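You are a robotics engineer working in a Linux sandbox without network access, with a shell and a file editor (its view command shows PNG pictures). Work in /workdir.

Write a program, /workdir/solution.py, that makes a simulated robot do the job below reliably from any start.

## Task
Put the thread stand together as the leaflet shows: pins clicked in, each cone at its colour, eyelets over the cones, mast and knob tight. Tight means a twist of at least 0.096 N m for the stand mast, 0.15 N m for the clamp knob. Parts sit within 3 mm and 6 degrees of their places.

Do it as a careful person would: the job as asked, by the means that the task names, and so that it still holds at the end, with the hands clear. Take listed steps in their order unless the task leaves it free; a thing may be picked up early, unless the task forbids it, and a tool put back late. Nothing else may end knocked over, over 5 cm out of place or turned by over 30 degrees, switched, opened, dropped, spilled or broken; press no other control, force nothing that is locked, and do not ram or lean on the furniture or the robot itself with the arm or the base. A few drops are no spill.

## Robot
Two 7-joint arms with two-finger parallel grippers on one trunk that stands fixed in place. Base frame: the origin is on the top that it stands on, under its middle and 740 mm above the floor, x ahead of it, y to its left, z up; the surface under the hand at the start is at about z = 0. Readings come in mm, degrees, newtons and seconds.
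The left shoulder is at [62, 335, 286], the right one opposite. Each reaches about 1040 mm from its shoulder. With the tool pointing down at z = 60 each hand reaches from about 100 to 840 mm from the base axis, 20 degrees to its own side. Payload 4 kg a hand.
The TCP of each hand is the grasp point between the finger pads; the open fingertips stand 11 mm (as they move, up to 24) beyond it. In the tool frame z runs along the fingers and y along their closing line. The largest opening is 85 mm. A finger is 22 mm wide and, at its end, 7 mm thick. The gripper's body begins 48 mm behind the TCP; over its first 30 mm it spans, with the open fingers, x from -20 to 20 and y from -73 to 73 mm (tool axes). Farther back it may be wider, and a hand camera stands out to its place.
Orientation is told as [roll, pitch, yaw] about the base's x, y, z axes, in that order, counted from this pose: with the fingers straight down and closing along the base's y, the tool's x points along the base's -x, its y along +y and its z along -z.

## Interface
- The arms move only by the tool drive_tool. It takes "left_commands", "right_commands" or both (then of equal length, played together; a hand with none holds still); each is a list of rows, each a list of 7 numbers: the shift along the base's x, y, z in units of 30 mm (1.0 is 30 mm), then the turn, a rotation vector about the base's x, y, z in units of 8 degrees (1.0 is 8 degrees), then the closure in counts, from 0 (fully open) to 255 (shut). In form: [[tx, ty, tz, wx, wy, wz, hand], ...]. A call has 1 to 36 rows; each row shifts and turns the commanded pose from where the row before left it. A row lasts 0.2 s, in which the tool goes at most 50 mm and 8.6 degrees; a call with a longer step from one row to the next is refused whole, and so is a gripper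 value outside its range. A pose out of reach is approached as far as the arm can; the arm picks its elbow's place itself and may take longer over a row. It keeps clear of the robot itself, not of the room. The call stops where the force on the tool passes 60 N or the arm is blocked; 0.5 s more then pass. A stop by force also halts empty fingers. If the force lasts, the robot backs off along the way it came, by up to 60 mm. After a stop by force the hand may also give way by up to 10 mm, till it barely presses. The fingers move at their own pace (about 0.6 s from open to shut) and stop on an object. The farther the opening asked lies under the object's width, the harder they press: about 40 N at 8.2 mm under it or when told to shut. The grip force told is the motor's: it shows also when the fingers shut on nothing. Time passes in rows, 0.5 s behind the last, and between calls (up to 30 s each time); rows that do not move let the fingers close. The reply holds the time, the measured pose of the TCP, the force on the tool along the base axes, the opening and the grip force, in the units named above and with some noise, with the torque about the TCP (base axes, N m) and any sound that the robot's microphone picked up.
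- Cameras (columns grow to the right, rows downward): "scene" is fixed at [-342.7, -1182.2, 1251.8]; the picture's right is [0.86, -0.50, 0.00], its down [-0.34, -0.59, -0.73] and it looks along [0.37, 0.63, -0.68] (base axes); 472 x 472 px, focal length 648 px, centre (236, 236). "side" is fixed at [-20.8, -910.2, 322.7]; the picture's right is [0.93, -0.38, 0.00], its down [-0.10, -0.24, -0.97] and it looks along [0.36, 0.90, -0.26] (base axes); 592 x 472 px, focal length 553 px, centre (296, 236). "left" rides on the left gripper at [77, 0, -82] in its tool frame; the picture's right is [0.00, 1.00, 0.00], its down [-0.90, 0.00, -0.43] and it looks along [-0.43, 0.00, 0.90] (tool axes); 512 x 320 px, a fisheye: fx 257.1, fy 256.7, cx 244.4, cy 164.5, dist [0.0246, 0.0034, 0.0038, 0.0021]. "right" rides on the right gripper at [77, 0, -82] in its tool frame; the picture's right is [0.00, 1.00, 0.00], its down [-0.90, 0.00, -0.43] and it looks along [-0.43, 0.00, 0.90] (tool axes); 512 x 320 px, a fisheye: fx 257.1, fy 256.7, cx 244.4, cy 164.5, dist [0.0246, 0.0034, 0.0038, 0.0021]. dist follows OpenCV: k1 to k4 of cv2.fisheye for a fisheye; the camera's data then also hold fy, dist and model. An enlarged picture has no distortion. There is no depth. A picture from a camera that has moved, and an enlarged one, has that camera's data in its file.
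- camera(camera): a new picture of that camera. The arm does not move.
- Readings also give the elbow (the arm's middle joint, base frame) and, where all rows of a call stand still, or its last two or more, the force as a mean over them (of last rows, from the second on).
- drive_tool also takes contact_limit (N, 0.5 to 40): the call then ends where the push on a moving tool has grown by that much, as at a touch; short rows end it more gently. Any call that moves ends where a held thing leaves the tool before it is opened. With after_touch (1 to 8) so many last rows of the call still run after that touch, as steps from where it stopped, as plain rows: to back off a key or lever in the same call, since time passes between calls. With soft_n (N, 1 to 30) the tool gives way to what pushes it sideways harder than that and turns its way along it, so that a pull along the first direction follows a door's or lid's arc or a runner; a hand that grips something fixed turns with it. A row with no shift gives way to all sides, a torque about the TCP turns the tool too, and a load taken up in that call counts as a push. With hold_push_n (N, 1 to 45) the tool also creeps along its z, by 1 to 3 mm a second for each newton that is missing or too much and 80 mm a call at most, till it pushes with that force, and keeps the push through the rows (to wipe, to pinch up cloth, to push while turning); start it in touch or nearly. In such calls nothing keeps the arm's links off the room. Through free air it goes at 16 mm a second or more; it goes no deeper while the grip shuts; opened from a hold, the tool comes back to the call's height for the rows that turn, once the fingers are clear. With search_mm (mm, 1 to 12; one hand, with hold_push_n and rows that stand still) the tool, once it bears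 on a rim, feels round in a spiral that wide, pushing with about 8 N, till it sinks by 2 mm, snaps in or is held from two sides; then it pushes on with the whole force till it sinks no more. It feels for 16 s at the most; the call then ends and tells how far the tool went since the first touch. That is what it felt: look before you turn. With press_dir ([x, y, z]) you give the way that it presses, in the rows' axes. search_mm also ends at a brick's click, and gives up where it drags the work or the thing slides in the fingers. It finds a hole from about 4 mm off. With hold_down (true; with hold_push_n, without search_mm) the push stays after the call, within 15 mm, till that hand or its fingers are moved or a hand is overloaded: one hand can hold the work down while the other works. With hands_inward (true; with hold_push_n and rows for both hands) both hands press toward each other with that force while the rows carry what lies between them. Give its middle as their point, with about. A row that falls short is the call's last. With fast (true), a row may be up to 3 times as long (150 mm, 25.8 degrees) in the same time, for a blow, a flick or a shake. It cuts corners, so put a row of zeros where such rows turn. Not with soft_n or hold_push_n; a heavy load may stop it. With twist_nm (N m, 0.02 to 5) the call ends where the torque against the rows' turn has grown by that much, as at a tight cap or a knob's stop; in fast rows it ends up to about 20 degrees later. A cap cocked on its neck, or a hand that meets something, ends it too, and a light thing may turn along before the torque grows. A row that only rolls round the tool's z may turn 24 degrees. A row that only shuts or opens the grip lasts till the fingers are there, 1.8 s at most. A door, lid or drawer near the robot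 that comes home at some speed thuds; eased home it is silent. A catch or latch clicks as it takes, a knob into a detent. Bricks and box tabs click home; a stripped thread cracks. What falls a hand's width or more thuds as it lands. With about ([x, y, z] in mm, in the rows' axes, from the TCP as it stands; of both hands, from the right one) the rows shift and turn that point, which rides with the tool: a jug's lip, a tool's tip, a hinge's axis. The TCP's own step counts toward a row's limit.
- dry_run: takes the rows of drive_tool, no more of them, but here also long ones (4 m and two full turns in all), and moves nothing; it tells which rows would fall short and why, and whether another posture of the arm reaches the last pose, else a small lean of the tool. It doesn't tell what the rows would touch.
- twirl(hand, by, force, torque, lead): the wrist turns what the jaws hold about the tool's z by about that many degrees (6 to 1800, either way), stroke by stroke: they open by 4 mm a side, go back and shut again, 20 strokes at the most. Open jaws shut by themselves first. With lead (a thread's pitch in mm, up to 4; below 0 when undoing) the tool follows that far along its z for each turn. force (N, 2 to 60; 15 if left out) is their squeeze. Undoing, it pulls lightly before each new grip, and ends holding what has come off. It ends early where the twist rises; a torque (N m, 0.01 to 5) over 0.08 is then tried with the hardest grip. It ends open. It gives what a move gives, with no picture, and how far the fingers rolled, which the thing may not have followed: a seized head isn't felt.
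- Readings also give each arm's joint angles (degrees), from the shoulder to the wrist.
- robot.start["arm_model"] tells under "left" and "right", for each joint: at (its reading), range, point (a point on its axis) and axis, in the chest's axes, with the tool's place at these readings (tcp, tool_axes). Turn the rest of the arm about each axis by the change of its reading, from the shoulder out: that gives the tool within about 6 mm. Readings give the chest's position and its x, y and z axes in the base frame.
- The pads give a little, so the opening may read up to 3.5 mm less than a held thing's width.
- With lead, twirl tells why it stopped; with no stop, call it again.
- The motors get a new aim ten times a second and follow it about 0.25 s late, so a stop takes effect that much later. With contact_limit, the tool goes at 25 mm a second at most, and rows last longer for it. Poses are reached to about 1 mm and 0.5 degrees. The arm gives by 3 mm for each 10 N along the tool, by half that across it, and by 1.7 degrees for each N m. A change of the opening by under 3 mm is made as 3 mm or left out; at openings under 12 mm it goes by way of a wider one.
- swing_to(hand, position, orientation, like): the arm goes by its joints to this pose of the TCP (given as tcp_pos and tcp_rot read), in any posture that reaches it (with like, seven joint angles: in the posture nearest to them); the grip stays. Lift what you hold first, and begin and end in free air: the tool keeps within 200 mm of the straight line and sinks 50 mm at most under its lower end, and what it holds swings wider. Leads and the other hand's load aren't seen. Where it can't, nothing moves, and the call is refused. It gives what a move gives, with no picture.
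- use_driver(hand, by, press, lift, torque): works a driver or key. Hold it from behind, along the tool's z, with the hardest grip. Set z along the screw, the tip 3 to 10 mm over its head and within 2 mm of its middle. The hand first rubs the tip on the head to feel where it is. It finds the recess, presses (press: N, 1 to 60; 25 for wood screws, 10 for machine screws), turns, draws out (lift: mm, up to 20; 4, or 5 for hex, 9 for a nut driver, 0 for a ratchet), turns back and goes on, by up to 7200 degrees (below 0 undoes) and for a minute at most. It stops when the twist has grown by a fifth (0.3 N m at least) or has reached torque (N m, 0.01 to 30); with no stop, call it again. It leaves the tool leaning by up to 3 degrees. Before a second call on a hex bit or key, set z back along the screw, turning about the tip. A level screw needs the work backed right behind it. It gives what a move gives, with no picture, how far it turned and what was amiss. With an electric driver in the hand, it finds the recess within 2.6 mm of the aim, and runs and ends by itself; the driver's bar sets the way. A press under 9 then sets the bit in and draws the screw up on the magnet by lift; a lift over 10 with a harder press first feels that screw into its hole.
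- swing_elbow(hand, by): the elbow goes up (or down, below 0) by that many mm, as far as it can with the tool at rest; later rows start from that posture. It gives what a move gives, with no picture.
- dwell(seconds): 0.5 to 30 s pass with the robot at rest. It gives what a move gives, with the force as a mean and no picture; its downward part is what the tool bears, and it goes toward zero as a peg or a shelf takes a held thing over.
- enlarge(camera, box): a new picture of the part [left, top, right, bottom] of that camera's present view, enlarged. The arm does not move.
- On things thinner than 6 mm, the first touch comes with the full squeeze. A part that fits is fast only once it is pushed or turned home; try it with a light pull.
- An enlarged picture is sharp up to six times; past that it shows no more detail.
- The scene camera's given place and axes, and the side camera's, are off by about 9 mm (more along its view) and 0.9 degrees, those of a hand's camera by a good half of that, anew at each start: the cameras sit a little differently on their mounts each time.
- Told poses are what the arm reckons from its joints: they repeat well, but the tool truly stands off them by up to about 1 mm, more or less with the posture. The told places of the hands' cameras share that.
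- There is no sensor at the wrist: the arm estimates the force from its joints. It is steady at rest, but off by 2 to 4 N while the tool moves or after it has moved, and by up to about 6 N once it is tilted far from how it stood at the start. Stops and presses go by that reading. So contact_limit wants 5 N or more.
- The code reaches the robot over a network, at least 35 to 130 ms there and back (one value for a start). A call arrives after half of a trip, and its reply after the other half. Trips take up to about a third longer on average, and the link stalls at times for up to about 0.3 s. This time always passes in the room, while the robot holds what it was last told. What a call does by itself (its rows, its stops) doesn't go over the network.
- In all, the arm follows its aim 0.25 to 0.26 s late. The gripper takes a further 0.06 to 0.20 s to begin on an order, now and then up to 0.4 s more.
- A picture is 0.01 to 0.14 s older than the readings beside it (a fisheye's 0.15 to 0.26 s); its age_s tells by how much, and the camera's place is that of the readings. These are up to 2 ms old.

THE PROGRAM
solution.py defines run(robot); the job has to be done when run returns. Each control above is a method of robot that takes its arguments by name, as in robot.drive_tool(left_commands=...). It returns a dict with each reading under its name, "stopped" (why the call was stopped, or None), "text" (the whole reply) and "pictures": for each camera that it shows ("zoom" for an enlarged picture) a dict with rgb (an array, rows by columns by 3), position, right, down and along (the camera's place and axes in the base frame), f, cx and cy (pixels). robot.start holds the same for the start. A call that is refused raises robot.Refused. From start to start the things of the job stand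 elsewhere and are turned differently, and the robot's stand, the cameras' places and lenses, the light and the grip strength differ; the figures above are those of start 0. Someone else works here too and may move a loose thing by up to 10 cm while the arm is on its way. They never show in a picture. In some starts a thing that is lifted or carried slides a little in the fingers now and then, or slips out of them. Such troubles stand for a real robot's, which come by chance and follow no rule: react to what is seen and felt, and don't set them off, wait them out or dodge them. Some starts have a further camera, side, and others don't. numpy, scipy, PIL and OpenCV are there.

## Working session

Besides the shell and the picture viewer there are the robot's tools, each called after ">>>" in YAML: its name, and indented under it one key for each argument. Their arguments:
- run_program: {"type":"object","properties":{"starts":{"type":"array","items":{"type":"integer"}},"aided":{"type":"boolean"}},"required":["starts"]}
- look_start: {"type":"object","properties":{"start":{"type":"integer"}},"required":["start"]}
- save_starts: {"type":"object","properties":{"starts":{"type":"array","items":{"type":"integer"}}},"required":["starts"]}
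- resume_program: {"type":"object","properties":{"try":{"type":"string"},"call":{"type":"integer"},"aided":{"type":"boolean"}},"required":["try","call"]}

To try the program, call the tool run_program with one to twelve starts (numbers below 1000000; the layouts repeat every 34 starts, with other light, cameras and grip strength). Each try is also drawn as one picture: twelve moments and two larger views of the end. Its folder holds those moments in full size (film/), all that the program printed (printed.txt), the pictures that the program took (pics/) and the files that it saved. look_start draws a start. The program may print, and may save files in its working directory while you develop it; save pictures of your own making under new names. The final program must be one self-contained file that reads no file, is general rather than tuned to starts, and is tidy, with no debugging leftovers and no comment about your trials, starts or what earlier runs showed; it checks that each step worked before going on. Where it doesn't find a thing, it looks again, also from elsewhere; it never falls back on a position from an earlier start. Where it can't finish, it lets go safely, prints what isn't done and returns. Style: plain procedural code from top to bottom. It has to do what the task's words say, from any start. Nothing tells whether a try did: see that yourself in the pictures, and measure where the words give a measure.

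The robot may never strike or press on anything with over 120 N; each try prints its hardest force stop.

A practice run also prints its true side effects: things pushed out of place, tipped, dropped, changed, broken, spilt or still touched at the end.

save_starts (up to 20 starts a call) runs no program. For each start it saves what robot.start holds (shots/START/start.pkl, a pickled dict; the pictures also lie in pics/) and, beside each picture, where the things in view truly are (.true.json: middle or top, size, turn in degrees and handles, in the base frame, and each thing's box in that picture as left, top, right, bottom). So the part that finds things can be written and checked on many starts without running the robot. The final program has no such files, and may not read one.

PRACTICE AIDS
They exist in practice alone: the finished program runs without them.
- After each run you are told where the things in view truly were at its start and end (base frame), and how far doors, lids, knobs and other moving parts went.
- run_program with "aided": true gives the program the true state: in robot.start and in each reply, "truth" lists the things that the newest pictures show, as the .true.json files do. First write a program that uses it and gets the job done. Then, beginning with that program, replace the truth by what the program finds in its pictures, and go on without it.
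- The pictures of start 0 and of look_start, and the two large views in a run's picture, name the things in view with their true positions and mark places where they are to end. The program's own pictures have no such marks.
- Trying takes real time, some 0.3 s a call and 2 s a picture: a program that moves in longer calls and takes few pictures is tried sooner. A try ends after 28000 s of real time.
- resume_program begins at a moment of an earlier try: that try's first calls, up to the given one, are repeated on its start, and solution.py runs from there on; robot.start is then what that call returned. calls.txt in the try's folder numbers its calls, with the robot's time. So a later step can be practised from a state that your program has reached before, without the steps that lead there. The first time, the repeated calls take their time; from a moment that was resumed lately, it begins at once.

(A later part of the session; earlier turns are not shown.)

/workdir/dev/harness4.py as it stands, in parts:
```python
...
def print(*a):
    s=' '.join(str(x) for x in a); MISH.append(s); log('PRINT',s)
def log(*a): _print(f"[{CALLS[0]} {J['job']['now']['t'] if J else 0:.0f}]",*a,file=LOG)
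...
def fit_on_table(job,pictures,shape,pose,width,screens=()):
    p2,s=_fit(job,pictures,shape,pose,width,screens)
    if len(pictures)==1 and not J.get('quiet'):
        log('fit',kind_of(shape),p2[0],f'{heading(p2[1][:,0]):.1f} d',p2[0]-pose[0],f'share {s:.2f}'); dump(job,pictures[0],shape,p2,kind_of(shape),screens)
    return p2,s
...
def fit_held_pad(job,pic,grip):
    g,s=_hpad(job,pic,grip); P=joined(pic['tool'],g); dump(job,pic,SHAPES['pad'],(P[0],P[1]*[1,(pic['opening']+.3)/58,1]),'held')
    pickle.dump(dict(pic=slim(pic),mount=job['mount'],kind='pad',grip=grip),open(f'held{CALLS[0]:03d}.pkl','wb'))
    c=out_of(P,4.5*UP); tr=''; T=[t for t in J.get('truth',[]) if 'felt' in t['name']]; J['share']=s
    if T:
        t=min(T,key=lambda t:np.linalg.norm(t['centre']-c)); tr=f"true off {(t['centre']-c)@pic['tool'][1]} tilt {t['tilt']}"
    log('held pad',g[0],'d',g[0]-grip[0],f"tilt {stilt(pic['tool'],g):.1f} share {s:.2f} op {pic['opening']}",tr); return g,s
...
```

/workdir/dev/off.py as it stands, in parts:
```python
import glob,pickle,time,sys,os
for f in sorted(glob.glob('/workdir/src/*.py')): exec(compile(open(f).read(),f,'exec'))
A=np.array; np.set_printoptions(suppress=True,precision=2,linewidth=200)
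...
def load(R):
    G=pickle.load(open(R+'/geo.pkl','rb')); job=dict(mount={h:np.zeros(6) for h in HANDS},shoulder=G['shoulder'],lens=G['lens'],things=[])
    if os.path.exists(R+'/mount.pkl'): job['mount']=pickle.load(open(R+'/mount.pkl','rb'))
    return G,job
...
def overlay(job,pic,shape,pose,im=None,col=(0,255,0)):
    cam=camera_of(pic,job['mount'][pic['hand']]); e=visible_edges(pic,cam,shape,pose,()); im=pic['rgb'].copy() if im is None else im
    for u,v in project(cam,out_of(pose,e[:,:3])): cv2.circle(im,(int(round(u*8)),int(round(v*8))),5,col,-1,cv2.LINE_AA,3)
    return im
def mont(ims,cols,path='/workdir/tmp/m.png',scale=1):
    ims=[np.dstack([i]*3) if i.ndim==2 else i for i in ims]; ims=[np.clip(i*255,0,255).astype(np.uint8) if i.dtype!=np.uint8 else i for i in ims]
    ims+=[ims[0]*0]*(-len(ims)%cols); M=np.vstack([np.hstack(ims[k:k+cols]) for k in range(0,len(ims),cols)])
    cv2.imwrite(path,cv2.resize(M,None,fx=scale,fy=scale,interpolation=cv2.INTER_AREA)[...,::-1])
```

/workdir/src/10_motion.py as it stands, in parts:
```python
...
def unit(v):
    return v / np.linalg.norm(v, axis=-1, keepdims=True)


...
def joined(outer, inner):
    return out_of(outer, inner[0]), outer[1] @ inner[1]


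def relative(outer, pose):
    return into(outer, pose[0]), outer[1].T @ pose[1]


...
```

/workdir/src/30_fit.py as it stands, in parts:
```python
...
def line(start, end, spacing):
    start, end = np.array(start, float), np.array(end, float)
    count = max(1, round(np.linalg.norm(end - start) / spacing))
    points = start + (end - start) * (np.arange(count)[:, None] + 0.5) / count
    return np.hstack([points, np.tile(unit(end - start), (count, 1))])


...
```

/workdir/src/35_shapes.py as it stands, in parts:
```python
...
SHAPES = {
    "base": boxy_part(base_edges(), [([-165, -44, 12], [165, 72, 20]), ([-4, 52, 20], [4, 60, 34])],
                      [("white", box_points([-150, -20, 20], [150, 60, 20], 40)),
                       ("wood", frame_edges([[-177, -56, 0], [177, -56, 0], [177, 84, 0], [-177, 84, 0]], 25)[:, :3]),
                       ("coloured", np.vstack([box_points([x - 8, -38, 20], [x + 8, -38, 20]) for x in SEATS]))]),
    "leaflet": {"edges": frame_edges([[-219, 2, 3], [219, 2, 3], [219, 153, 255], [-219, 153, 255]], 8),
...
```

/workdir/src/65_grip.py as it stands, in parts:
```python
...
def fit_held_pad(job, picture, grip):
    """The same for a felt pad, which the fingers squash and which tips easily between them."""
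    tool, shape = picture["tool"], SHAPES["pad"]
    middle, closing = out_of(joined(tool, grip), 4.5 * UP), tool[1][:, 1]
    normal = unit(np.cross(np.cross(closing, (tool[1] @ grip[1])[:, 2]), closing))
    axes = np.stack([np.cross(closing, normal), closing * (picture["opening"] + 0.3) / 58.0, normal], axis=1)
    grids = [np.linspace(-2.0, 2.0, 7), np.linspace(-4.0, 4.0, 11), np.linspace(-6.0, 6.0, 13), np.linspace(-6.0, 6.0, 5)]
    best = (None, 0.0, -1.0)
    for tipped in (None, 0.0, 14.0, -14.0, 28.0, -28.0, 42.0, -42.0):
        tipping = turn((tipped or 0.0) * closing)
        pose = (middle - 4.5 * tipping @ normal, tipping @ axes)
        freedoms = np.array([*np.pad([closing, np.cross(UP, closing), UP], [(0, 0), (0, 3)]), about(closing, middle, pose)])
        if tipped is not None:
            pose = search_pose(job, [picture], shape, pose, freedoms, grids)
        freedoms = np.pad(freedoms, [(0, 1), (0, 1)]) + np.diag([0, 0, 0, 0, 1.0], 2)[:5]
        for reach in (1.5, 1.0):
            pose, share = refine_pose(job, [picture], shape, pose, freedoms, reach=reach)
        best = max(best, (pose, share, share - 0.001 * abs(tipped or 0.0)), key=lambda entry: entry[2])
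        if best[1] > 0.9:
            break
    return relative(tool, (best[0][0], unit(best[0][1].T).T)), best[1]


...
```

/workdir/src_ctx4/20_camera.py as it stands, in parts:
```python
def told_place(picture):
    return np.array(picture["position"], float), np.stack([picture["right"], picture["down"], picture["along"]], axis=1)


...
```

```bash
cd /workdir && W=150 dev/L 031_start12 | grep -E "PICK|TRIAL|LOST|DEEPER" | tail -32; for s in 2 8 10 23 3 30 4; do echo == $s; W=150 dev/L 031_start$s | grep -E "PICK pad|TRIAL l" | awk '/TRIAL/{print}' | cut -c1-130 | head -8; done; grep mount runs/031_start12/log.txt
```

```text
[270 466] PICK pad left [620.2 331.8 0. ] yaw,pitch [180. -0.]
[291 502] TRIAL l (0, 0.6) n 0 from [0.1 0.6 1.6] to [-0.4 0.5 -6.2] BAD d [0.3 -0.1 -5.2] t -0 s 0.93 op 53.2/2.1
[293 503] DEEPER [-0.2 0.6 -8.7] d [0.3 -0.1 -5.1] t -0 s 0.96 op 53.2/2.2
[315 548] PICK pad left [619.9 331.9 0. ] yaw,pitch [180. -0.]
[349 600] TRIAL l (0, -0.6) n 13 from [-0.3 -0.7 1.3] to [0.1 -0.4 -5.6] BAD d [0.5 -0.1 -6.3] t 1 s 0.85 op 54.5/3.1
[351 602] DEEPER [0.3 -0.3 -9.3] d [0.3 -0. -9.8] t 0 s 0.90 op 54.5/2.2
[370 643] PICK pad left [619.6 332.1 0. ] yaw,pitch [180. -0.]
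[397 686] TRIAL l (1.1, 0) n 5 from [1. 0.1 1.2] to [1.4 0.5 -4.2] BAD d [0.1 -0.1 -4.4] t -1 s 0.77 op 53.5/4.1
[399 688] DEEPER [0.7 0.4 -10. ] d [0.4 -0.1 -10.4] t -1 s 0.80 op 53.2/2.0
[418 729] PICK pad left [620.9 331.8 0. ] yaw,pitch [180. -0.]
[447 776] TRIAL l (-1.1, 0) n 7 from [-1. 0. 1.6] to [-0.7 0.1 -5.1] BAD d [0. -0.1 -4.6] t 0 s 0.77 op 54.5/3.0
[449 778] DEEPER [-0.6 0. -8.1] d [2.4 -0. -9.8] t 5 s 0.59 op 54.5/3.0
[471 823] PICK pad left [620.1 331.8 0. ] yaw,pitch [180. -0.]
[496 864] TRIAL l (0, 0) n 2 from [0.1 0. 1.4] to [-0.3 0.4 -7.2] BAD d [0.2 -0.1 -5.6] t -0 s 0.93 op 58.0/0.1
[498 866] DEEPER [0. 0. -9.9] d [0.2 -0.1 -5.6] t -0 s 0.39 op 52.8/0.0
[500 870] LOST [([324.0, 14.0, 25.0], 0)] [324.1 14. 104.9]
[502 873] PICK pad left [201.9 -166.1 0. ] yaw,pitch [90. -0.]
[522 919] PICK pad left [171.9 -296.5 0. ] yaw,pitch [165. -0.]
[561 977] TRIAL l (0, -0.9) n 10 from [-0. -1.2 1.5] to [0.2 -0.9 -3.8] BAD d [-1. -0.4 -2.9] t -2 s 0.65 op 54.8/4.4
[563 980] DEEPER [1.8 -0.1 -5.4] d [2.6 -0.1 -7.4] t 5 s 0.67 op 55.5/7.4
[586 1033] PICK pad left [611.7 233.4 0. ] yaw,pitch [165. -0.]
[610 1071] TRIAL l (0, 0) n 3 from [-0.1 -0.1 1.6] to [-0.3 -0.1 -7.4] BAD d [0. 0. 0.] t -0 s 0.27 op 62.0/0.1
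[612 1075] LOST [([324.0, 14.0, 25.0], 0), ([303.0, 101.0, 25.0], 180)] [324.2 14.5 104.8]
[614 1079] PICK pad left [201.9 -166.1 0. ] yaw,pitch [90. -0.]
[635 1120] PICK pad right [315.1 -307.2 0. ] yaw,pitch [180. -0.]
[668 1166] TRIAL r (-1.5, 0) n 12 from [-1.3 0.2 1.4] to [-1.4 0.2 -7. ] OK d [0.4 -0. -0.3] t 1 s 1.00 op 54.5/1.8
[675 1175] TRIAL r (0, 0) n 2 from [-0. -0.1 1.1] to [0.3 0.3 -6.5] OK d [0.3 -0. -0.5] t -0 s 1.00 op 54.5/1.2
[686 1188] TRIAL r (0, 1.2) n 6 from [-0.1 1.2 1.6] to [0.1 1.3 -7. ] OK d [0.1 0. -0.2] t 0 s 0.99 op 54.5/0.8
[696 1200] TRIAL r (0, -1.2) n 5 from [0.2 -1.3 1.2] to [1.2 -1.4 -4.8] BAD d [-0.1 -0.1 -4.7] t -0 s 0.94 op 54.8/2.2
[698 1202] DEEPER [0.4 -1.4 -7.8] d [0. -0.1 -7.4] t -1 s 0.83 op 54.8/2.3
[717 1241] PICK pad right [371.7 -509. 0. ] yaw,pitch [150. -0.]
[751 1292] TRIAL r (0, 0) n 12 from [-0.2 0. 1.1] to [0.1 -0. -6.6] OK d [0.3 0. -0.3] t 1 s 0.98 op 54.5/0.7
== 2
[491 743] TRIAL l (0, 0) n 0 from [-0.1 0. 2.1] to [-0.4 0. -6.5] OK d [0.1 0. -2.3] t -0 s 0.85 op 53.6/2.6
[500 754] TRIAL l (0, 1.2) n 4 from [0. 1.2 1.3] to [-0.1 1.3 -6.8] OK d [0.6 0. -0.8] t 0 s 0.80 op 53.6/2.9
[507 764] TRIAL l (0, -1.2) n 2 from [-0. -1.3 1.6] to [0.5 -1.4 -4.5] BAD d [-1.2 -0.3 -3.3] t -4 s 0.69 op 53.2/3.9
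== 8
[531 755] TRIAL l (0, 0) n 8 from [-0.2 0. 1.6] to [0.5 0. -6. ] BAD d [0. 0. 0.] t 0 s 0.51 op 53.6/0.0
== 10
== 23
== 3
== 30
== 4
[144 226] TRIAL l (0, 0) n 3 from [-0.1 0. 1. ] to [-0.1 -0.2 -6.2] BAD d [0. 0. 0.] t -0 s 0.43 op 52.0/0.0
[63 89] mount right 1 [ 0.   0.6 -9.6  0.2  0.1  0.1] [322.2 -27.9   0. ] 0.05
[63 89] mount right 3 [-2.   0.6 -9.7  0.4  0.5 -0.5] [322.7 -26.6   0. ] 0.12
[63 89] mount right 8 [ -1.5  -0.2 -10.    0.2   0.4  -0.4] [322.7 -27.    0. ] 0.27
[89 126] mount left 1 [-0.  -0.3  3.  -0.  -0.3 -0.1] [327.3 -22.2   0. ] 0.04
[89 126] mount left 3 [ 4.6 -2.8  2.6 -0.3  0.1 -0.7] [323.1 -26.4   0. ] 0.07
[89 126] mount left 8 [ 4.9 -3.   2.7 -0.4 -0.  -0.6] [323.  -26.3   0. ] 0.25
```

```bash
cd /workdir && ls runs/031_start12/o1[34]* runs/031_start12/o19* runs/031_start12/o6[45]*; cat dev/m.py; python3 dev/m.py 3 520 runs/031_start12/o143_held.jpg runs/031_start12/o145_ring.jpg runs/031_start12/o197_ring.jpg runs/031_start12/o154_held.jpg runs/031_start12/o202_held.jpg $(ls runs/031_start12/o6[45]*ring.jpg | head -1)
```

```text
runs/031_start12/o133_pad.jpg
runs/031_start12/o139_held.jpg
runs/031_start12/o142_base.jpg
runs/031_start12/o143_held.jpg
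runs/031_start12/o145_ring.jpg
runs/031_start12/o191_held.jpg
runs/031_start12/o194_base.jpg
runs/031_start12/o195_held.jpg
runs/031_start12/o197_ring.jpg
runs/031_start12/o640_pad.jpg
runs/031_start12/o646_held.jpg
runs/031_start12/o649_base.jpg
runs/031_start12/o650_held.jpg
runs/031_start12/o652_ring.jpg
import sys,cv2,numpy as np,glob
fs=[f for a in sys.argv[3:] for f in sorted(glob.glob(a))]; cols=int(sys.argv[1]); S=int(sys.argv[2]); ims=[]
for f in fs:
    im=cv2.imread(f); k=S/max(im.shape[:2]); im=cv2.resize(im,None,fx=k,fy=k,interpolation=cv2.INTER_AREA); c=np.zeros((S,S,3),np.uint8); c[:im.shape[0],:im.shape[1]]=im[:S,:S]
    cv2.putText(c,f.split('start')[-1][:22],(3,12),0,0.42,(0,255,255)); ims.append(c)
ims+=[ims[0]*0]*(-len(ims)%cols); cv2.imwrite('/workdir/tmp/m.png',np.vstack([np.hstack(ims[k:k+cols]) for k in range(0,len(ims),cols)]))
```

View /workdir/tmp/m.png

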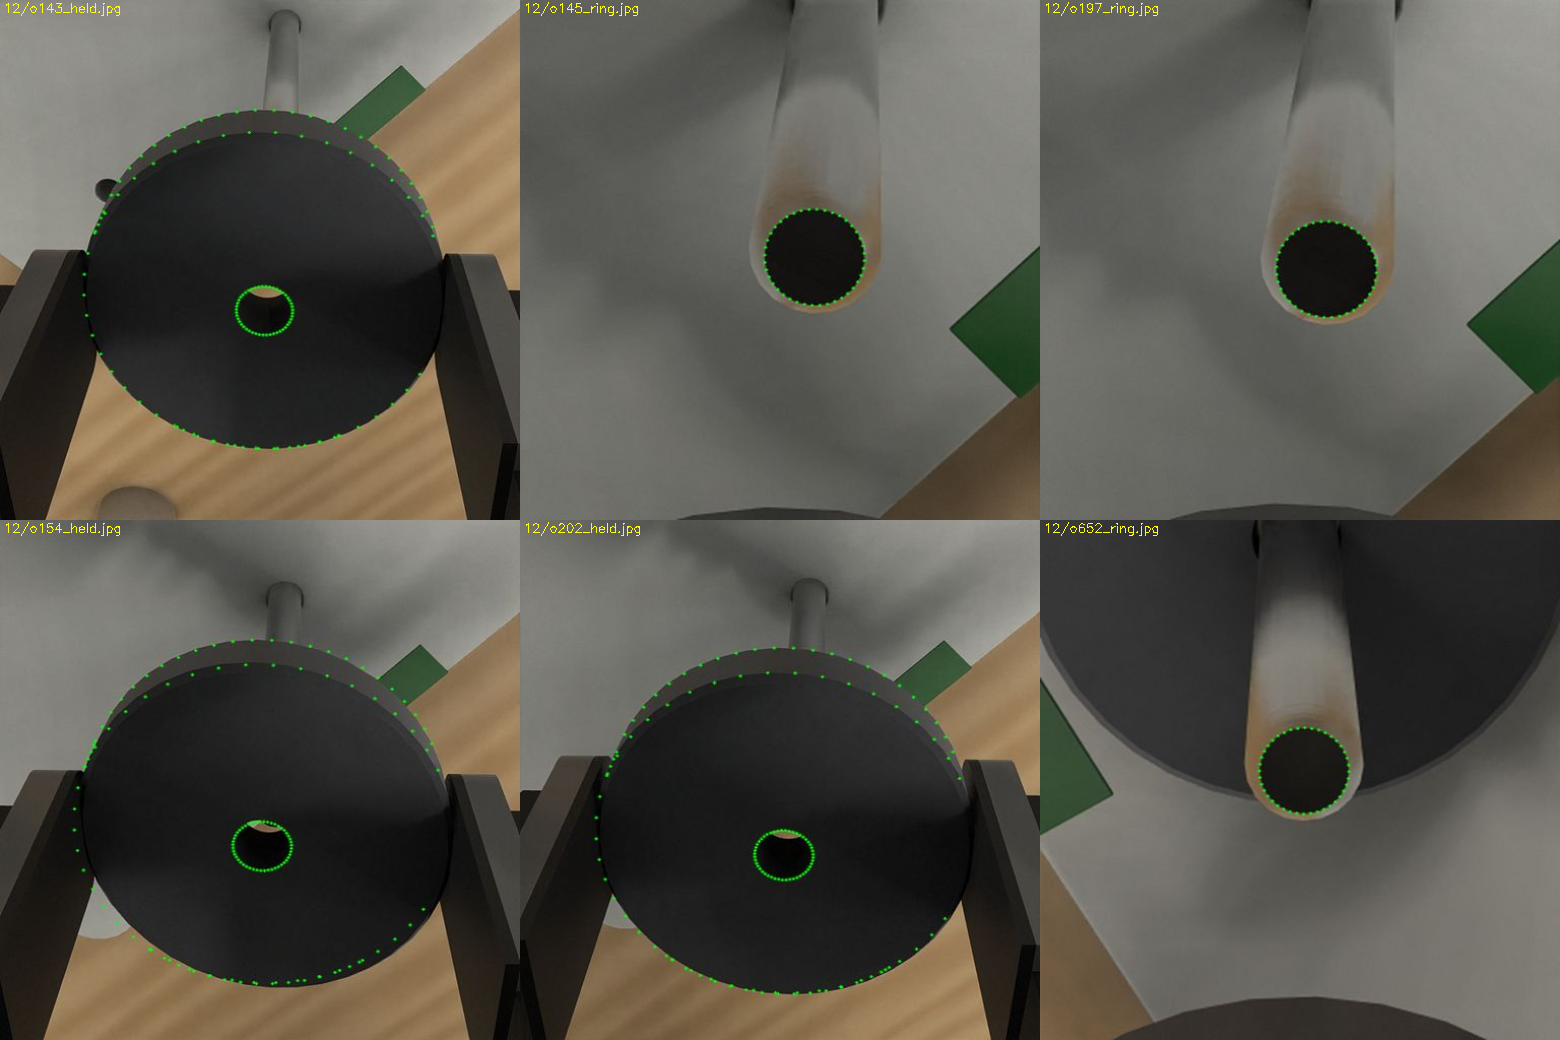

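```bash
cd /workdir && cat > dev/q1.py <<'E'
import re,glob,numpy as np
for f in sorted(glob.glob('runs/031_start*/log.txt')):
    out={}; y=None
    for l in open(f):
        m=re.search(r'held pad \[\s*(\S+)\s+(\S+)\s+(\S+?)\s*\].*share (\S+).*true off \[\s*(\S+)\s+(\S+)\s+(\S+?)\s*\]',l)
        if m and float(m[4])>.95: y=(float(m[2]),float(m[5]),float(m[6]))
        m=re.search(r'TRIAL (\w) \((\S+), (\S+)\).*from \[\s*(\S+)\s+(\S+).*to \[\s*(\S+)\s+(\S+).*\] (OK|BAD) d \[\s*(\S+)\s+(\S+)\s+(\S+?)\s*\] t (\S+) s (\S+)',l)
        if m and y: out.setdefault(m[1],[]).append((y,float(m[4]),float(m[5]),float(m[7]),float(m[11]),float(m[13])))
    for h,v in out.items():
        Y=np.array([a[0] for a in v]); print(f.split('/')[1],h,'pad y %.2f trueoff x %.2f y %.2f'%tuple(Y.mean(0)),' '.join(f"{(a[2]+a[3])/2:+.1f}:{-a[4]:.0f}" if a[5]>.55 else f"{(a[2]+a[3])/2:+.1f}:X" for a in sorted(v,key=lambda a:a[2]+a[3]) if abs(a[1])<.8))
E
python3 dev/q1.py
```

```text
031_start10 r pad y -0.75 trueoff x 0.49 y 0.73 -1.1:0 -0.9:4 -0.7:0 -0.3:X -0.2:0 -0.1:0 -0.1:-0 +0.0:0 +0.0:0 +0.2:0 +0.6:0 +0.9:0 +1.1:-0
031_start12 l pad y 1.40 trueoff x 0.39 y -0.00 -1.1:3 -0.6:6 -0.1:X +0.1:5 +0.1:4 +0.2:6 +0.6:5
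031_start12 r pad y 0.22 trueoff x 0.52 y 0.42 -1.4:5 +0.0:0 +0.1:0 +1.2:0
031_start2 r pad y -0.30 trueoff x -0.69 y 1.10 -1.0:3 -0.6:0 -0.1:0 +0.0:0 +0.1:0 +0.1:0 +0.3:0 +0.6:0 +0.8:0
031_start2 l pad y 1.10 trueoff x 1.00 y 1.30 -1.4:3 +0.0:2 +1.2:1
031_start23 r pad y -0.08 trueoff x 1.61 y 0.96 -1.1:4 -0.6:0 -0.3:0 -0.2:0 -0.1:0 +0.0:0 +0.1:0 +0.1:0 +0.2:0 +0.4:0 +1.1:0 +1.2:0
031_start3 r pad y 1.10 trueoff x -1.16 y -0.43 -1.2:2 -0.7:0 -0.5:2 -0.1:0 +0.1:0 +0.1:0 +0.2:0 +0.2:0 +0.2:1 +0.7:0 +0.9:0 +1.2:0
031_start30 r pad y -0.90 trueoff x 0.44 y 0.43 -1.2:0 -0.8:0 -0.5:0 -0.2:0 -0.1:1 -0.1:0 -0.1:0 -0.0:0 +0.0:X +0.7:0 +0.9:3 +1.0:0
031_start4 r pad y -0.50 trueoff x 0.32 y 0.10 -1.1:1 -0.9:4 -0.5:0 -0.2:0 -0.2:0 -0.2:0 -0.1:0 +0.5:0 +0.9:0 +0.9:0
031_start8 r pad y -0.41 trueoff x 0.36 y 0.73 -1.1:2 -0.7:0 -0.6:0 -0.2:0 -0.1:0 +0.0:0 +0.0:0 +0.0:0 +0.5:0 +0.8:0 +0.9:0
031_start8 l pad y 0.70 trueoff x 1.50 y 1.50 +0.0:X
```

```bash
cd /workdir && cat dev/off.py | head -20; cat > dev/q2.py <<'E'
import glob,pickle,re,sys
src=''.join(open(f).read() for f in sorted(glob.glob('src/*.py')))
src=src.replace("    return relative(tool, (best[0][0], unit(best[0][1].T).T)), best[1]","    return relative(tool, (best[0][0], unit(best[0][1].T).T)), best[1], np.linalg.norm(best[0][1][:,1])*58")
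exec(src)
for s in (12,2,8,3,10,30):
    out={}
    for f in sorted(glob.glob(f'runs/031_start{s}/held*.pkl'))[::2]:
        d=pickle.load(open(f,'rb'))
        if d['kind']!='pad' or len(out.get(d['pic']['hand'],[]))>5: continue
        g,sh,w=fit_held_pad({'mount':d['mount']},d['pic'],d['grip'])
        if sh>.96: out.setdefault(d['pic']['hand'],[]).append((d['pic']['opening'],round(w-d['pic']['opening'],2)))
    print(s,{h:[(a,float(b)) for a,b in v] for h,v in out.items()})
E
python3 dev/q2.py
```

```text
import glob,pickle,time,sys,os
for f in sorted(glob.glob('/workdir/src/*.py')): exec(compile(open(f).read(),f,'exec'))
A=np.array; np.set_printoptions(suppress=True,precision=2,linewidth=200)
def up(x,y,z=0,yaw=0): return (A([x,y,z],float),turn([0,0,yaw]))
RUNS=sorted(glob.glob('/workdir/runs/019_*'))
def load(R):
    G=pickle.load(open(R+'/geo.pkl','rb')); job=dict(mount={h:np.zeros(6) for h in HANDS},shoulder=G['shoulder'],lens=G['lens'],things=[])
    if os.path.exists(R+'/mount.pkl'): job['mount']=pickle.load(open(R+'/mount.pkl','rb'))
    return G,job
def tbase(G):
    t=[t for t in G['truth'] if t['name']=='stand base'][0]; R=turn([0,0,t['yaw']]); return (A([*t['centre'][:2],0])-14*R[:,1],R)
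def overlay(job,pic,shape,pose,im=None,col=(0,255,0)):
    cam=camera_of(pic,job['mount'][pic['hand']]); e=visible_edges(pic,cam,shape,pose,()); im=pic['rgb'].copy() if im is None else im
    for u,v in project(cam,out_of(pose,e[:,:3])): cv2.circle(im,(int(round(u*8)),int(round(v*8))),5,col,-1,cv2.LINE_AA,3)
    return im
def mont(ims,cols,path='/workdir/tmp/m.png',scale=1):
    ims=[np.dstack([i]*3) if i.ndim==2 else i for i in ims]; ims=[np.clip(i*255,0,255).astype(np.uint8) if i.dtype!=np.uint8 else i for i in ims]
    ims+=[ims[0]*0]*(-len(ims)%cols); M=np.vstack([np.hstack(ims[k:k+cols]) for k in range(0,len(ims),cols)])
    cv2.imwrite(path,cv2.resize(M,None,fx=scale,fy=scale,interpolation=cv2.INTER_AREA)[...,::-1])
12 {'left': [(53.2, 0.76), (52.8, 1.21), (54.0, 1.14), (53.2, 0.94), (53.2, 0.61), (54.0, 1.46)], 'right': [(54.5, 0.42), (54.5, 0.36), (54.5, 0.35), (54.5, 0.35), (54.5, 0.69), (54.5, 0.58)]}
2 {'right': [(54.9, -0.15), (54.9, -0.26), (54.9, -0.27), (54.3, 1.12), (54.3, 1.02), (54.9, -0.07)]}
8 {'right': [(54.0, 0.45), (54.0, 0.46), (54.0, 0.47), (54.0, 0.41), (54.0, 0.41), (54.0, 0.42)], 'left': [(54.8, 1.13)]}
3 {'right': [(54.8, 0.93), (54.8, 0.67), (54.3, 1.46), (53.2, 0.9), (53.2, 0.72), (53.2, 0.82)]}
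10 {'right': [(53.2, 0.97), (53.2, 0.88), (53.2, 0.79), (53.2, 0.84), (53.2, 0.87), (53.2, 0.76)]}
30 {'right': [(53.2, 0.98), (53.2, 0.93), (53.2, 0.89), (53.2, 0.92), (53.2, 0.92), (53.2, 0.92)]}
```

```bash
cd /workdir && ls runs/031_start12/pics | sed -n '60,90p' | tr '\n' ' '; cat runs/031_start12/pics/$(ls runs/031_start12/pics | grep json | sed -n 40p) | head -c 600; sed -n 140,156p runs/031_start12/calls.txt | cut -c1-150; ls runs/031_start12/job*
```

```text
107_zoom.png 114_zoom.json 114_zoom.png 119_zoom.json 119_zoom.png 126_zoom.json 126_zoom.png 129_zoom.json 129_zoom.png 130_zoom.json 130_zoom.png 132_zoom.json 132_zoom.png 155_zoom.json 155_zoom.png 159_zoom.json 159_zoom.png 166_zoom.json 166_zoom.png 169_zoom.json 169_zoom.png 170_zoom.json 170_zoom.png 173_zoom.json 173_zoom.png 182_zoom.json 182_zoom.png 184_zoom.json 184_zoom.png 187_zoom.json 187_zoom.png {"position": [376.4, -39.7, 246.0], "right": [-0.7268, -0.687, 0.0016], "down": [-0.6206, 0.6575, 0.4272], "along": [-0.2945, 0.3095, -0.9042], "f": 279.4, "cx": 210.3, "cy": 330.2, "age_s": 0.231}140 232.6 s dry_run
141 236.2 s drive_tool
142 236.4 s enlarge
143 236.7 s enlarge
144 239.2 s drive_tool
145 239.3 s enlarge
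146 240.6 s drive_tool
147 242.0 s drive_tool
148 243.2 s drive_tool
149 244.5 s drive_tool
150 245.8 s drive_tool
151 247.1 s drive_tool
152 248.3 s drive_tool
153 249.6 s drive_tool
154 249.7 s enlarge
155 251.7 s drive_tool
156 251.8 s enlarge
runs/031_start12/job008.pkl
runs/031_start12/job089.pkl
```

```bash
cd /workdir && cat > dev/q3.py <<'E'
exec(open('dev/off.py').read())
import json,re
def pics(run):
    calls=[int(l.split()[0]) for l in open(f'runs/{run}/calls.txt') if l.split()[-1] in('enlarge','camera')]
    fs=sorted([f for f in glob.glob(f'runs/{run}/pics/*.json') if int(os.path.basename(f).split('_')[0])>0],key=lambda f:int(os.path.basename(f).split('_')[0]))
    return calls,fs
run=sys.argv[1]; calls,fs=pics(run); print(len(calls),len(fs),calls[:6],[os.path.basename(f) for f in fs[:6]])
for c,f in zip(calls,fs):
    if 139<=c<=158: print(c,f,json.load(open(f))['position'])
E
python3 dev/q3.py 031_start12; python3 - <<'E'
import pickle
for c in (143,154): print(pickle.load(open(f'/workdir/runs/031_start12/held{c}.pkl','rb'))['pic']['position'])
E
```

```text
179 179 [1, 2, 11, 14, 17, 20] ['001_left.json', '002_right.json', '013_left.json', '017_left.json', '020_left.json', '024_left.json']
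139 runs/031_start12/pics/166_zoom.json [201.6, -241.5, 200.6]
142 runs/031_start12/pics/169_zoom.json [376.4, -39.7, 246.0]
143 runs/031_start12/pics/170_zoom.json [376.4, -39.7, 245.9]
145 runs/031_start12/pics/173_zoom.json [349.0, -10.0, 220.8]
154 runs/031_start12/pics/182_zoom.json [377.0, -38.9, 208.6]
156 runs/031_start12/pics/184_zoom.json [377.7, -38.6, 204.6]
158 runs/031_start12/pics/187_zoom.json [377.1, -37.8, 220.9]
[376.4 -39.7 245.9]
[377.  -38.9 208.6]
```

```bash
cd /workdir && cat > dev/q3.py <<'E'
exec(open('dev/off.py').read())
import json,re
def pics(run):
    calls=[int(l.split()[0]) for l in open(f'runs/{run}/calls.txt') if l.split()[-1] in('enlarge','camera')]
    fs=sorted([f for f in glob.glob(f'runs/{run}/pics/*.json') if int(os.path.basename(f).split('_')[0])>0],key=lambda f:int(os.path.basename(f).split('_')[0]))
    return dict(zip(calls,fs))
run='031_start12'; P=pics(run); H=pickle.load(open(f'runs/{run}/held143.pkl','rb')); job=pickle.load(open(f'runs/{run}/job089.pkl','rb'))
def pic(c):
    p={k:A(v) if isinstance(v,list) else v for k,v in json.load(open(P[c])).items()}; p['rgb']=cv2.imread(P[c][:-4]+'png')[...,::-1].copy()
    p.update(hand='left',opening=53.2,tool=joined(told_place(p),relative(told_place(H['pic']),H['pic']['tool']))); return p
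base=job['base']['pose']; ims=[]
mark={'edges':np.vstack([line([-55,-33,20],[-25,-33,20],1),line([-24,-34,20],[-24,-43,20],.5),line([-56,-34,20],[-56,-43,20],.5)]),'round':True}
for c in (142,143,145,154,194,195,197,202,286,287,291):
    if c not in P: continue
    p=pic(c); pad=[(SHAPES['pad'],joined(p['tool'],H['grip']))]
    pose=base
    for w in (3,1): pose,s=fit_on_table(job,[p],mark,pose,w,pad)
    T=p['tool']; print(c,T[0],'mark d in tool',(pose[0]-base[0])@T[1],round(s,2)); ims.append(cv2.resize(overlay(job,p,mark,pose),(380,380)))
mont(ims,4)
E
python3 dev/q3.py
```

```text
142 [324.38  16.65 164.1 ] mark d in tool [-0.35  0.1  -0.  ] 1.0
143 [324.37  16.65 164.01] mark d in tool [-0.02 -0.07 -0.  ] 1.0
145 [296.99  46.42 138.95] mark d in tool [-0.13 -0.17 -0.  ] 1.0
154 [325.29  16.97 126.17] mark d in tool [-0.07 -0.24 -0.  ] 1.0
194 [325.21  17.2  162.15] mark d in tool [-0.21 -0.03 -0.  ] 1.0
195 [325.3   17.1  162.15] mark d in tool [ 0.04 -0.21  0.  ] 1.0
197 [298.32  46.16 136.54] mark d in tool [-0.04 -0.25 -0.  ] 1.0
202 [325.96  16.96 121.39] mark d in tool [ 0.12 -0.22  0.  ] 1.0
287 [297.59  45.99 137.54] mark d in tool [ 0.03 -0.53  0.  ] 1.0
291 [324.39  17.82 121.56] mark d in tool [-0.17 -0.12 -0.  ] 1.0
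```

```bash
cd /workdir && python3 dev/m.py 4 390 runs/031_start12/o291_held.jpg runs/031_start12/o349_held.jpg runs/031_start12/o351_held.jpg runs/031_start12/o561_held.jpg runs/031_start12/o696_held.jpg runs/031_start12/o675_held.jpg runs/031_start12/o496_held.jpg runs/031_start2/o491_held.jpg; grep -h "TRIAL" runs/029_start*/log.txt | awk '{print $4}' | sort | uniq -c
```

```text
     38 l
     85 r
```

View /workdir/tmp/m.png

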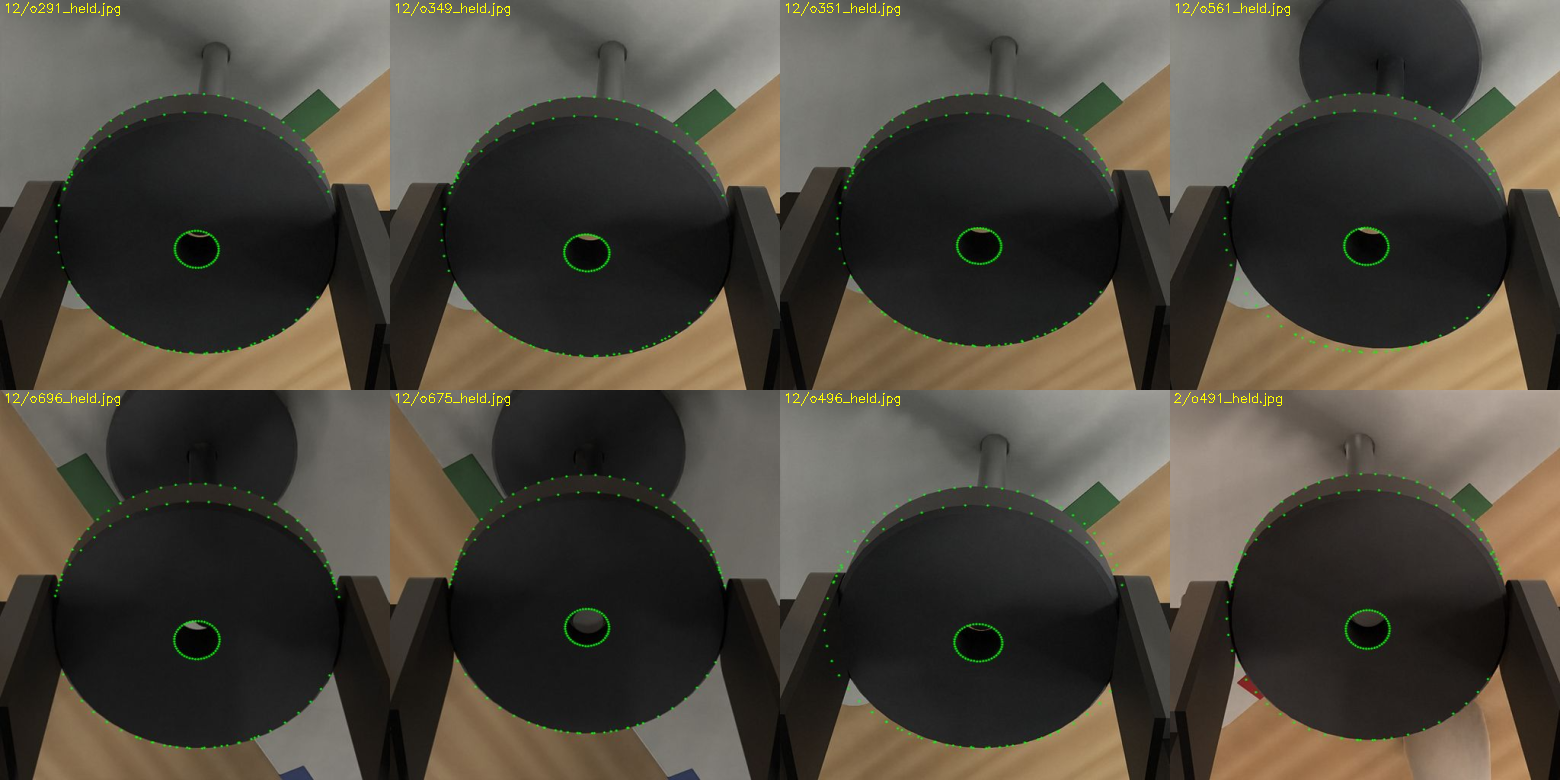

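```bash
cd /workdir && for f in runs/029_start*/log.txt; do n=$(grep -c "TRIAL l" $f); [ $n -gt 0 ] && { echo $f $(grep "held pad" $f | awk '$0~/share (0.9[6-9]|1.00)/' | sed -E 's/.*held pad \[ *[^ ]+ +([^ ]+).*/\1/' | sort | uniq -c | sort -rn | head -3 | tr -s ' \n' ' ') $(grep "PICK pad left" $f | sed -E 's/.*pitch//' | sort | uniq -c | tr -s ' \n' ' '); grep "TRIAL l" $f | sed -E 's/ +/ /g; s/.*TRIAL l//' | cut -c1-120 | head -13; }; done
```

```text
runs/029_start10/log.txt 20 -0.6 4 1. 2 -0.7 1 [-165. -0.] 2 [135. -0.]
 54.4 (0, 0) real [0.2 0.1] [0.1 0.1] BAD d [0. 0. 0.] t -0 s 0.34 | 
 54.0 (-0.7, -0.3) real [-0.4 -1.1] [-1.1 -0.2] BAD d [ 0.4 -0.1 -2.1] t 2 s 0.85 | d [ 1.3 -0.2 -11.9] t 6 s 0.74
 53.2 (0, 0) real [-0.1 -0.4] [-0.2 -0.1] BAD d [0. 0. 0.] t 0 s 0.35 | 
runs/029_start2/log.txt 22 -0.2 8 -0.3 4 1. 1 [-165. -0.] 1 [105. -0.] 1 [120. -0.]
 55.6 (0, 0) real [ 0.1 -0.9] [0.2 0. ] BAD d [ 0.4 -0.1 -2.3] t 1 s 0.80 | d [ 0.4 -0.1 -2.3] t 1 s 0.54
 54.0 (0.5, 0) real [1.4 0.1] [0.2 0.5] BAD d [0. 0. 0.] t -0 s 0.34 | 
 52.8 (-0.5, 0) real [-0.5 0.4] [-0.6 -1. ] BAD d [0. 0. 0.] t -0 s 0.33 | 
runs/029_start23/log.txt 31 0.6 4 0.5 2 -0. 3 [-165. -0.] 1 [105. -0.]
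 54.8 (0.5, 0) real [ 0.6 -0.1] [ 0.6 -0.1] OK d [-0.1 0. -0.3] t -1 s 0.96 | d [ 0.2 -0. -0.6] t -1 s 0.96
 54.8 (-0.5, 0) real [-0.3 -0.2] [-0.2 -0.2] OK d [ 0.1 -0. -0.1] t 0 s 0.95 | d [ 0.9 -0.1 -1.3] t 1 s 0.90
 54.8 (0, 0.4) real [-0.1 0.3] [-0.1 0.3] OK d [ 0.1 -0. -0.1] t -0 s 0.96 | d [ 0.9 -0.1 -1.3] t 1 s 0.93
 54.8 (0, -0.4) real [0.3 0.2] [ 0.3 -0.7] BAD d [-0.1 -0. 0. ] t -1 s 0.96 | d [ 1.6 -0.1 -2.4] t 2 s 0.83
 54.8 (0, 0) real [ 0.5 -0.4] [-0.5 0.3] OK d [ 0.1 -0. -0.1] t -0 s 0.97 | d [-0.2 0. 0.3] t -0 s 0.86
 54.8 (1, 0) real [0.7 0.2] [0.9 0.4] OK d [ 0. 0. -0.1] t -1 s 0.95 | d [-0.1 0. 0. ] t -1 s 0.90
 54.8 (-1, 0) real [-0.9 0.1] [-0.7 0.1] OK d [ 0.4 -0. -0.2] t 3 s 0.96 | d [ 0.6 0. -0.5] t 3 s 0.93
 54.8 (0, 0) real [-0.3 -0.3] [0.3 0. ] OK d [-0. 0. -0.1] t -1 s 0.97 | d [-0.2 0.1 0.2] t -1 s 0.86
 54.8 (0, 0.8) real [-0.7 0.3] [0.3 1.2] OK d [ 0.1 0. -0.1] t 0 s 0.95 | d [ 0.7 -0.1 -0.9] t 1 s 0.90
 54.8 (0, -0.8) real [ 0.2 -0.7] [ 0.5 -0.7] BAD d [-0.1 -0. -2.9] t -0 s 0.95 | 
 55.2 (0, 0) real [ 0.5 -0.2] [0.5 0.1] OK d [ 0.1 -0. -0.3] t -1 s 0.96 | d [ 0.4 -0. -0.7] t -0 s 0.89
 55.2 (0.7, 0.3) real [0.9 0.2] [0.6 0.4] OK d [ 0. -0. -0.2] t -1 s 0.97 | d [ 1.3 -0.1 -2.1] t 1 s 0.90
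 55.2 (-0.7, -0.3) real [-0.3 -0.2] [-0.8 0.3] OK d [ 0.3 -0. -0.3] t 1 s 0.96 | d [ 0.2 -0.1 -0.2] t 1 s 0.96
runs/029_start4/log.txt 11 0.1 9 -0.4 6 0.2 1 [-150. -0.] 1 [120. -0.]
 54.1 (0, 0) real [0.5 0.3] [-0.5 0.2] BAD d [ 0.2 0. -0.2] t 0 s 1.00 | d [ 1.6 0.1 -2.2] t 2 s 0.88
 54.1 (0.5, 0) real [0.4 0.1] [ 0.3 -0.1] OK d [ 0. 0. -0.1] t -0 s 1.00 | d [ 0.2 0. -0.2] t -0 s 0.79
 54.1 (-0.5, 0) real [-0.3 -0.4] [-1. 0.3] OK d [ 0.1 0. -0.1] t -0 s 1.00 | d [ 0.3 0. -0.5] t 0 s 0.85
 54.1 (0, 0.4) real [-0.1 0.6] [0.1 0.5] OK d [ 0. 0. -0.1] t -0 s 1.00 | d [ 0.3 0. -0.5] t 0 s 0.83
 54.1 (0, -0.4) real [ 0.1 -0.7] [ 0.1 -0.7] BAD d [ 0.1 0. -0.1] t -0 s 1.00 | d [ 3.3 0.1 -4.6] t 4 s 0.80
 54.1 (0, 0) real [0.2 0.6] [-0.2 -0.6] BAD d [ 0.1 0. -0.2] t -0 s 1.00 | d [ 2.9 0. -4.1] t 3 s 0.81
 54.1 (1, 0) real [0.4 0.4] [1.9 0.2] BAD d [ 0. 0. -0.1] t -0 s 1.00 | d [ 3.1 0.1 -4.4] t 4 s 0.80
 54.1 (-1, 0) real [-1.4 0.8] [-1.2 0.8] BAD d [ 3. 0.1 -2.5] t 33 s 0.61 | 
 52.4 (0, 0) real [-0.3 -1. ] [-0.2 0.3] BAD d [0. 0. 0.] t -0 s 0.38 | 
runs/029_start7/log.txt 5 -1.1 3 -1. 1 0.4 2 [-150. -0.] 1 [105. -0.] 1 [120. -0.] 1 [180. -5.]
 54.8 (0, 0) real [ 0.1 -0.6] [-0.3 0.5] OK d [-0.7 0.1 -1.2] t -8 s 0.90 | d [-1.2 -0.1 -0.3] t -8 s 0.82
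 54.8 (0.5, 0) real [ 0.1 -0.7] [ 0.6 -0.3] BAD d [0. 0. 0.] t -0 s 0.39 | 
 53.9 (0, 0.4) real [0.2 0.7] [ 0.4 -0.1] BAD d [-0.4 0.1 -0.7] t -1 s 0.85 | d [-0.3 -0. -9.3] t -16 s 0.84
 54.3 (0, -0.4) real [-1.1 -0.4] [ 0.1 -0.5] BAD d [0. 0. 0.] t -0 s 0.44 | 
 52.8 (1, 0) real [ 1. -0.] [1.3 0.3] BAD d [ 0.1 0.1 -1.7] t -1 s 0.76 | d [ 0.1 0.1 -1.7] t -1 s 0.41
runs/029_start8/log.txt 21 -0.5 10 -0.4 1 0.8 1 [105. -0.]
 53.2 (0.7, 0.3) real [0.8 0.3] [0.8 0.1] BAD d [0. 0. 0.] t -0 s 0.36 | 
```

```bash
cd /workdir && cat > dev/q4.py <<'E'
import re,glob,numpy as np
R=[]
for f in sorted(glob.glob('runs/031_start*/log.txt')):
    cur=None
    for l in open(f):
        m=re.search(r'G TABLE (\S+) (\S+) (\S+)',l)
        if m: cur=[f.split('start')[1][:2],m[1],m[2],m[3],[]]; R.append(cur)
        if cur and len(cur[4])<3:
            m=re.search(r'held pad.*tilt (\S+) share (\S+) op (\S+)',l)
            if m and len([x for x in cur[4]])<2: cur[4].append(f"s{m[2]}/{m[3]}")
            m=re.search(r'G over (\S+) (\S+)',l)
            if m: cur[4].append(f"over {m[1]}/{m[2]}")
for r in sorted(R,key=lambda r:(r[1],float(r[2]),float(r[3]))): print(*r[:4],*r[4])
E
python3 dev/q4.py
```

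```text
12 52.5 52.8 1.6 s0.99/53.2 s0.97/53.2 over 53.2/1.9
12 52.5 52.8 1.8 s0.98/52.8 s1.00/52.8 over 52.8/1.3
30 52.5 52.8 2.1 s0.98/52.8 s0.98/52.8 over 52.8/2.7
23 52.5 52.8 3.1 s1.00/52.8 s0.99/52.8 over 52.8/2.9
4/ 52.5 53.0 2.2 s0.98/53.0 s0.98/53.0 over 53.0/2.0
30 52.5 53.2 0.7 s0.97/53.2 s0.98/53.2 over 53.2/1.1
8/ 52.5 53.2 1.3 s0.96/53.2 s0.98/53.2 over 53.2/2.1
12 52.5 53.2 1.6 s1.00/53.2 s0.98/53.2 over 53.2/1.6
12 52.5 53.2 1.7 s0.98/53.2 s0.98/53.2 over 53.2/1.9
12 52.5 53.2 1.8 s0.98/53.2 s0.98/53.2 over 53.2/1.5
10 52.5 53.2 2.1 s0.98/53.2 s1.00/53.2 over 53.2/1.5
23 52.5 53.2 2.2 s1.00/53.2 s0.99/53.2 over 53.2/2.3
8/ 52.5 53.2 2.2 s0.99/53.2 s0.99/53.2 over 53.2/2.6
12 52.5 53.2 2.5 s0.99/53.2 s1.00/53.2 over 53.2/2.0
30 52.5 53.2 2.7 s0.98/52.8 s0.99/52.8 over 52.8/2.2
2/ 52.5 53.2 2.8 s1.00/53.2 s0.99/53.2 over 53.2/2.4
8/ 52.5 53.2 3.0 s0.99/53.2 s0.99/53.2 over 53.2/2.2
23 52.5 53.2 3.1 s1.00/53.2 s1.00/53.2 over 53.2/2.3
10 52.5 53.6 2.4 s1.00/53.6 s0.98/53.6 over 53.6/2.2
2/ 52.5 53.6 2.4 s0.95/53.6 s0.99/53.6 over 53.6/2.6
2/ 52.5 53.6 2.7 s1.00/53.6 s0.98/53.6 over 53.6/2.5
4/ 52.5 53.7 2.5 s0.98/53.7 s0.97/53.7 over 53.7/2.3
4/ 52.5 53.7 2.8 s0.98/53.7 s0.97/53.7 over 53.7/2.9
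3/ 52.5 53.7 3.0 s1.00/53.7 s0.99/53.7 over 53.7/2.8
3/ 52.5 53.7 5.3 s1.00/53.2 s0.99/53.2 over 53.2/2.8
4/ 52.5 55.1 0.1 s0.28/52.0 s0.17/52.0 over 52.4/0.1
2/ 52.5 55.2 1.1 s0.09/53.2 s0.20/53.2 over 53.2/0.2
3/ 52.5 62.4 0.0 s0.98/53.7 s0.99/53.7 over 53.7/2.2
2/ 54.0 52.0 0.1 s0.07/54.3 s0.17/54.3 over 54.3/0.0
30 54.0 54.0 1.2 s0.98/54.0 s0.98/54.0 over 54.0/1.5
12 54.0 54.0 1.6 s0.98/54.0 s0.99/54.0 over 54.0/2.0
8/ 54.0 54.0 1.8 s1.00/54.0 s0.99/54.0 over 54.0/1.9
12 54.0 54.0 2.1 s0.99/54.0 s0.98/54.0 over 54.0/1.8
12 54.0 54.0 2.2 s0.99/54.0 s1.00/54.0 over 54.0/2.0
2/ 54.0 54.3 1.6 s1.00/54.3 s1.00/54.3 over 54.3/1.8
3/ 54.0 54.3 2.4 s0.98/54.3 s1.00/54.3 over 54.3/1.8
30 54.0 54.4 1.4 s0.95/54.8 s0.98/54.4 over 54.4/1.8
10 54.0 54.4 1.6 s0.99/54.4 s1.00/54.4 over 54.4/2.0
4/ 54.0 54.4 2.4 s0.98/54.4 s0.97/54.4 over 54.4/2.1
12 54.0 54.5 1.4 s0.99/54.0 s0.99/54.0 over 54.0/1.4
12 54.0 54.5 1.4 s0.97/54.5 s1.00/54.5 over 54.5/1.4
12 54.0 54.5 1.4 s1.00/54.5 s1.00/54.5 over 54.5/0.8
23 54.0 54.5 1.5 s1.00/54.5 s1.00/54.5 over 54.5/0.9
23 54.0 54.5 1.6 s0.99/54.5 s1.00/54.5 over 54.5/1.6
23 54.0 54.5 1.9 s0.99/54.5 s1.00/54.5 over 54.5/1.3
4/ 54.0 54.7 1.4 s0.98/54.7 s0.97/54.7 over 54.7/2.1
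8/ 54.0 54.8 0.7 s0.99/54.8 s0.98/54.8 over 54.8/1.1
23 54.0 54.8 1.3 s1.00/54.5 s1.00/54.5 over 54.5/1.7
3/ 54.0 54.8 1.4 s1.00/54.8 s0.99/54.8 over 54.8/0.9
8/ 54.0 54.8 1.7 s0.98/54.8 s0.98/54.8 over 54.8/1.5
10 54.0 54.8 1.8 s0.98/54.8 s0.99/54.8 over 54.8/1.4
3/ 54.0 54.8 1.9 s1.00/54.8 s0.99/54.8 over 54.8/2.2
2/ 54.0 54.9 1.6 s0.98/54.9 s0.98/54.9 over 54.9/2.0
2/ 54.0 54.9 1.8 s0.98/54.9 s0.98/54.9 over 54.9/1.8
3/ 54.0 55.1 1.8 s0.99/55.1 s0.98/55.1 over 55.1/1.9
10 54.0 56.0 0.6 s0.07/53.2 s0.10/53.2 over 53.2/0.1
```

```bash
cd /workdir && grep -h LOST runs/031_start*/log.txt runs/029_start*/log.txt | python3 -c "
import sys,re,ast,numpy as np
for l in sys.stdin:
    m=re.search(r'LOST (\[.*\)\]|\[\]) \[\s*(\S+)\s+(\S+)',l)
    if not m: print(l[:100]); continue
    e=np.array([float(m[2]),float(m[3])]); print([(int(np.linalg.norm(np.array(c[:2])-e)),int(c[2]),t) for c,t in ast.literal_eval(m[1])],end='; ')
"; echo; grep -c "G LEFT" runs/031_start*/log.txt; grep -h "G LEFT" runs/031_start*/log.txt | head -12
```

```text
[]; [(0, 25, 0)]; [(0, 25, 0), (89, 25, 180)]; []; []; [(1, 25, 0)]; [(0, 25, 0)]; [(2, 34, 0), (1, 25, 0)]; []; [(0, 25, 0)]; [(18, 48, 69)]; [(20, 48, 69), (0, 79, 7)]; [273 392] LOST

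[325 468] LOST

[413 581] LOST

[561 811] LOST

[222 340] LOST

[266 397] LOST

[456 638] LOST

[673 935] LOST

[168 250] LOST

[568 757] LOST

[418 592] LOST

[462 648] LOST

[503 703] LOST

[696 982] LOST

[164 251] LOST

[467 609] LOST

[508 663] LOST

[334 449] LOST

[235 369] LOST

[356 568] LOST

[401 632] LOST

[445 698] LOST

[413 562] LOST

[452 619] LOST

[496 678] LOST

[546 741] LOST


runs/031_start10/log.txt:0
runs/031_start12/log.txt:1
runs/031_start2/log.txt:0
runs/031_start23/log.txt:1
runs/031_start3/log.txt:1
runs/031_start30/log.txt:1
runs/031_start4/log.txt:1
runs/031_start8/log.txt:1
[398 688]   G LEFT 53.2 2.0 stopped in row 3 (left hand): the held thing left the tool; the comman
[488 722]   G LEFT 53.2 2.7 stopped in row 3 (right hand): the held thing left the tool; the comma
[357 522]   G LEFT 54.3 2.3 stopped in row 3 (right hand): the held thing left the tool; the comma
[349 475]   G LEFT 54.4 0.1 stopped in row 7 (right hand): the held thing left the tool; the comma
[257 367]   G LEFT 52.4 0.1 stopped in row 4 (right hand): the held thing left the tool; the comma
[369 504]   G LEFT 52.4 3.1 stopped in row 26 (right hand): the held thing left the tool; the comm
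```

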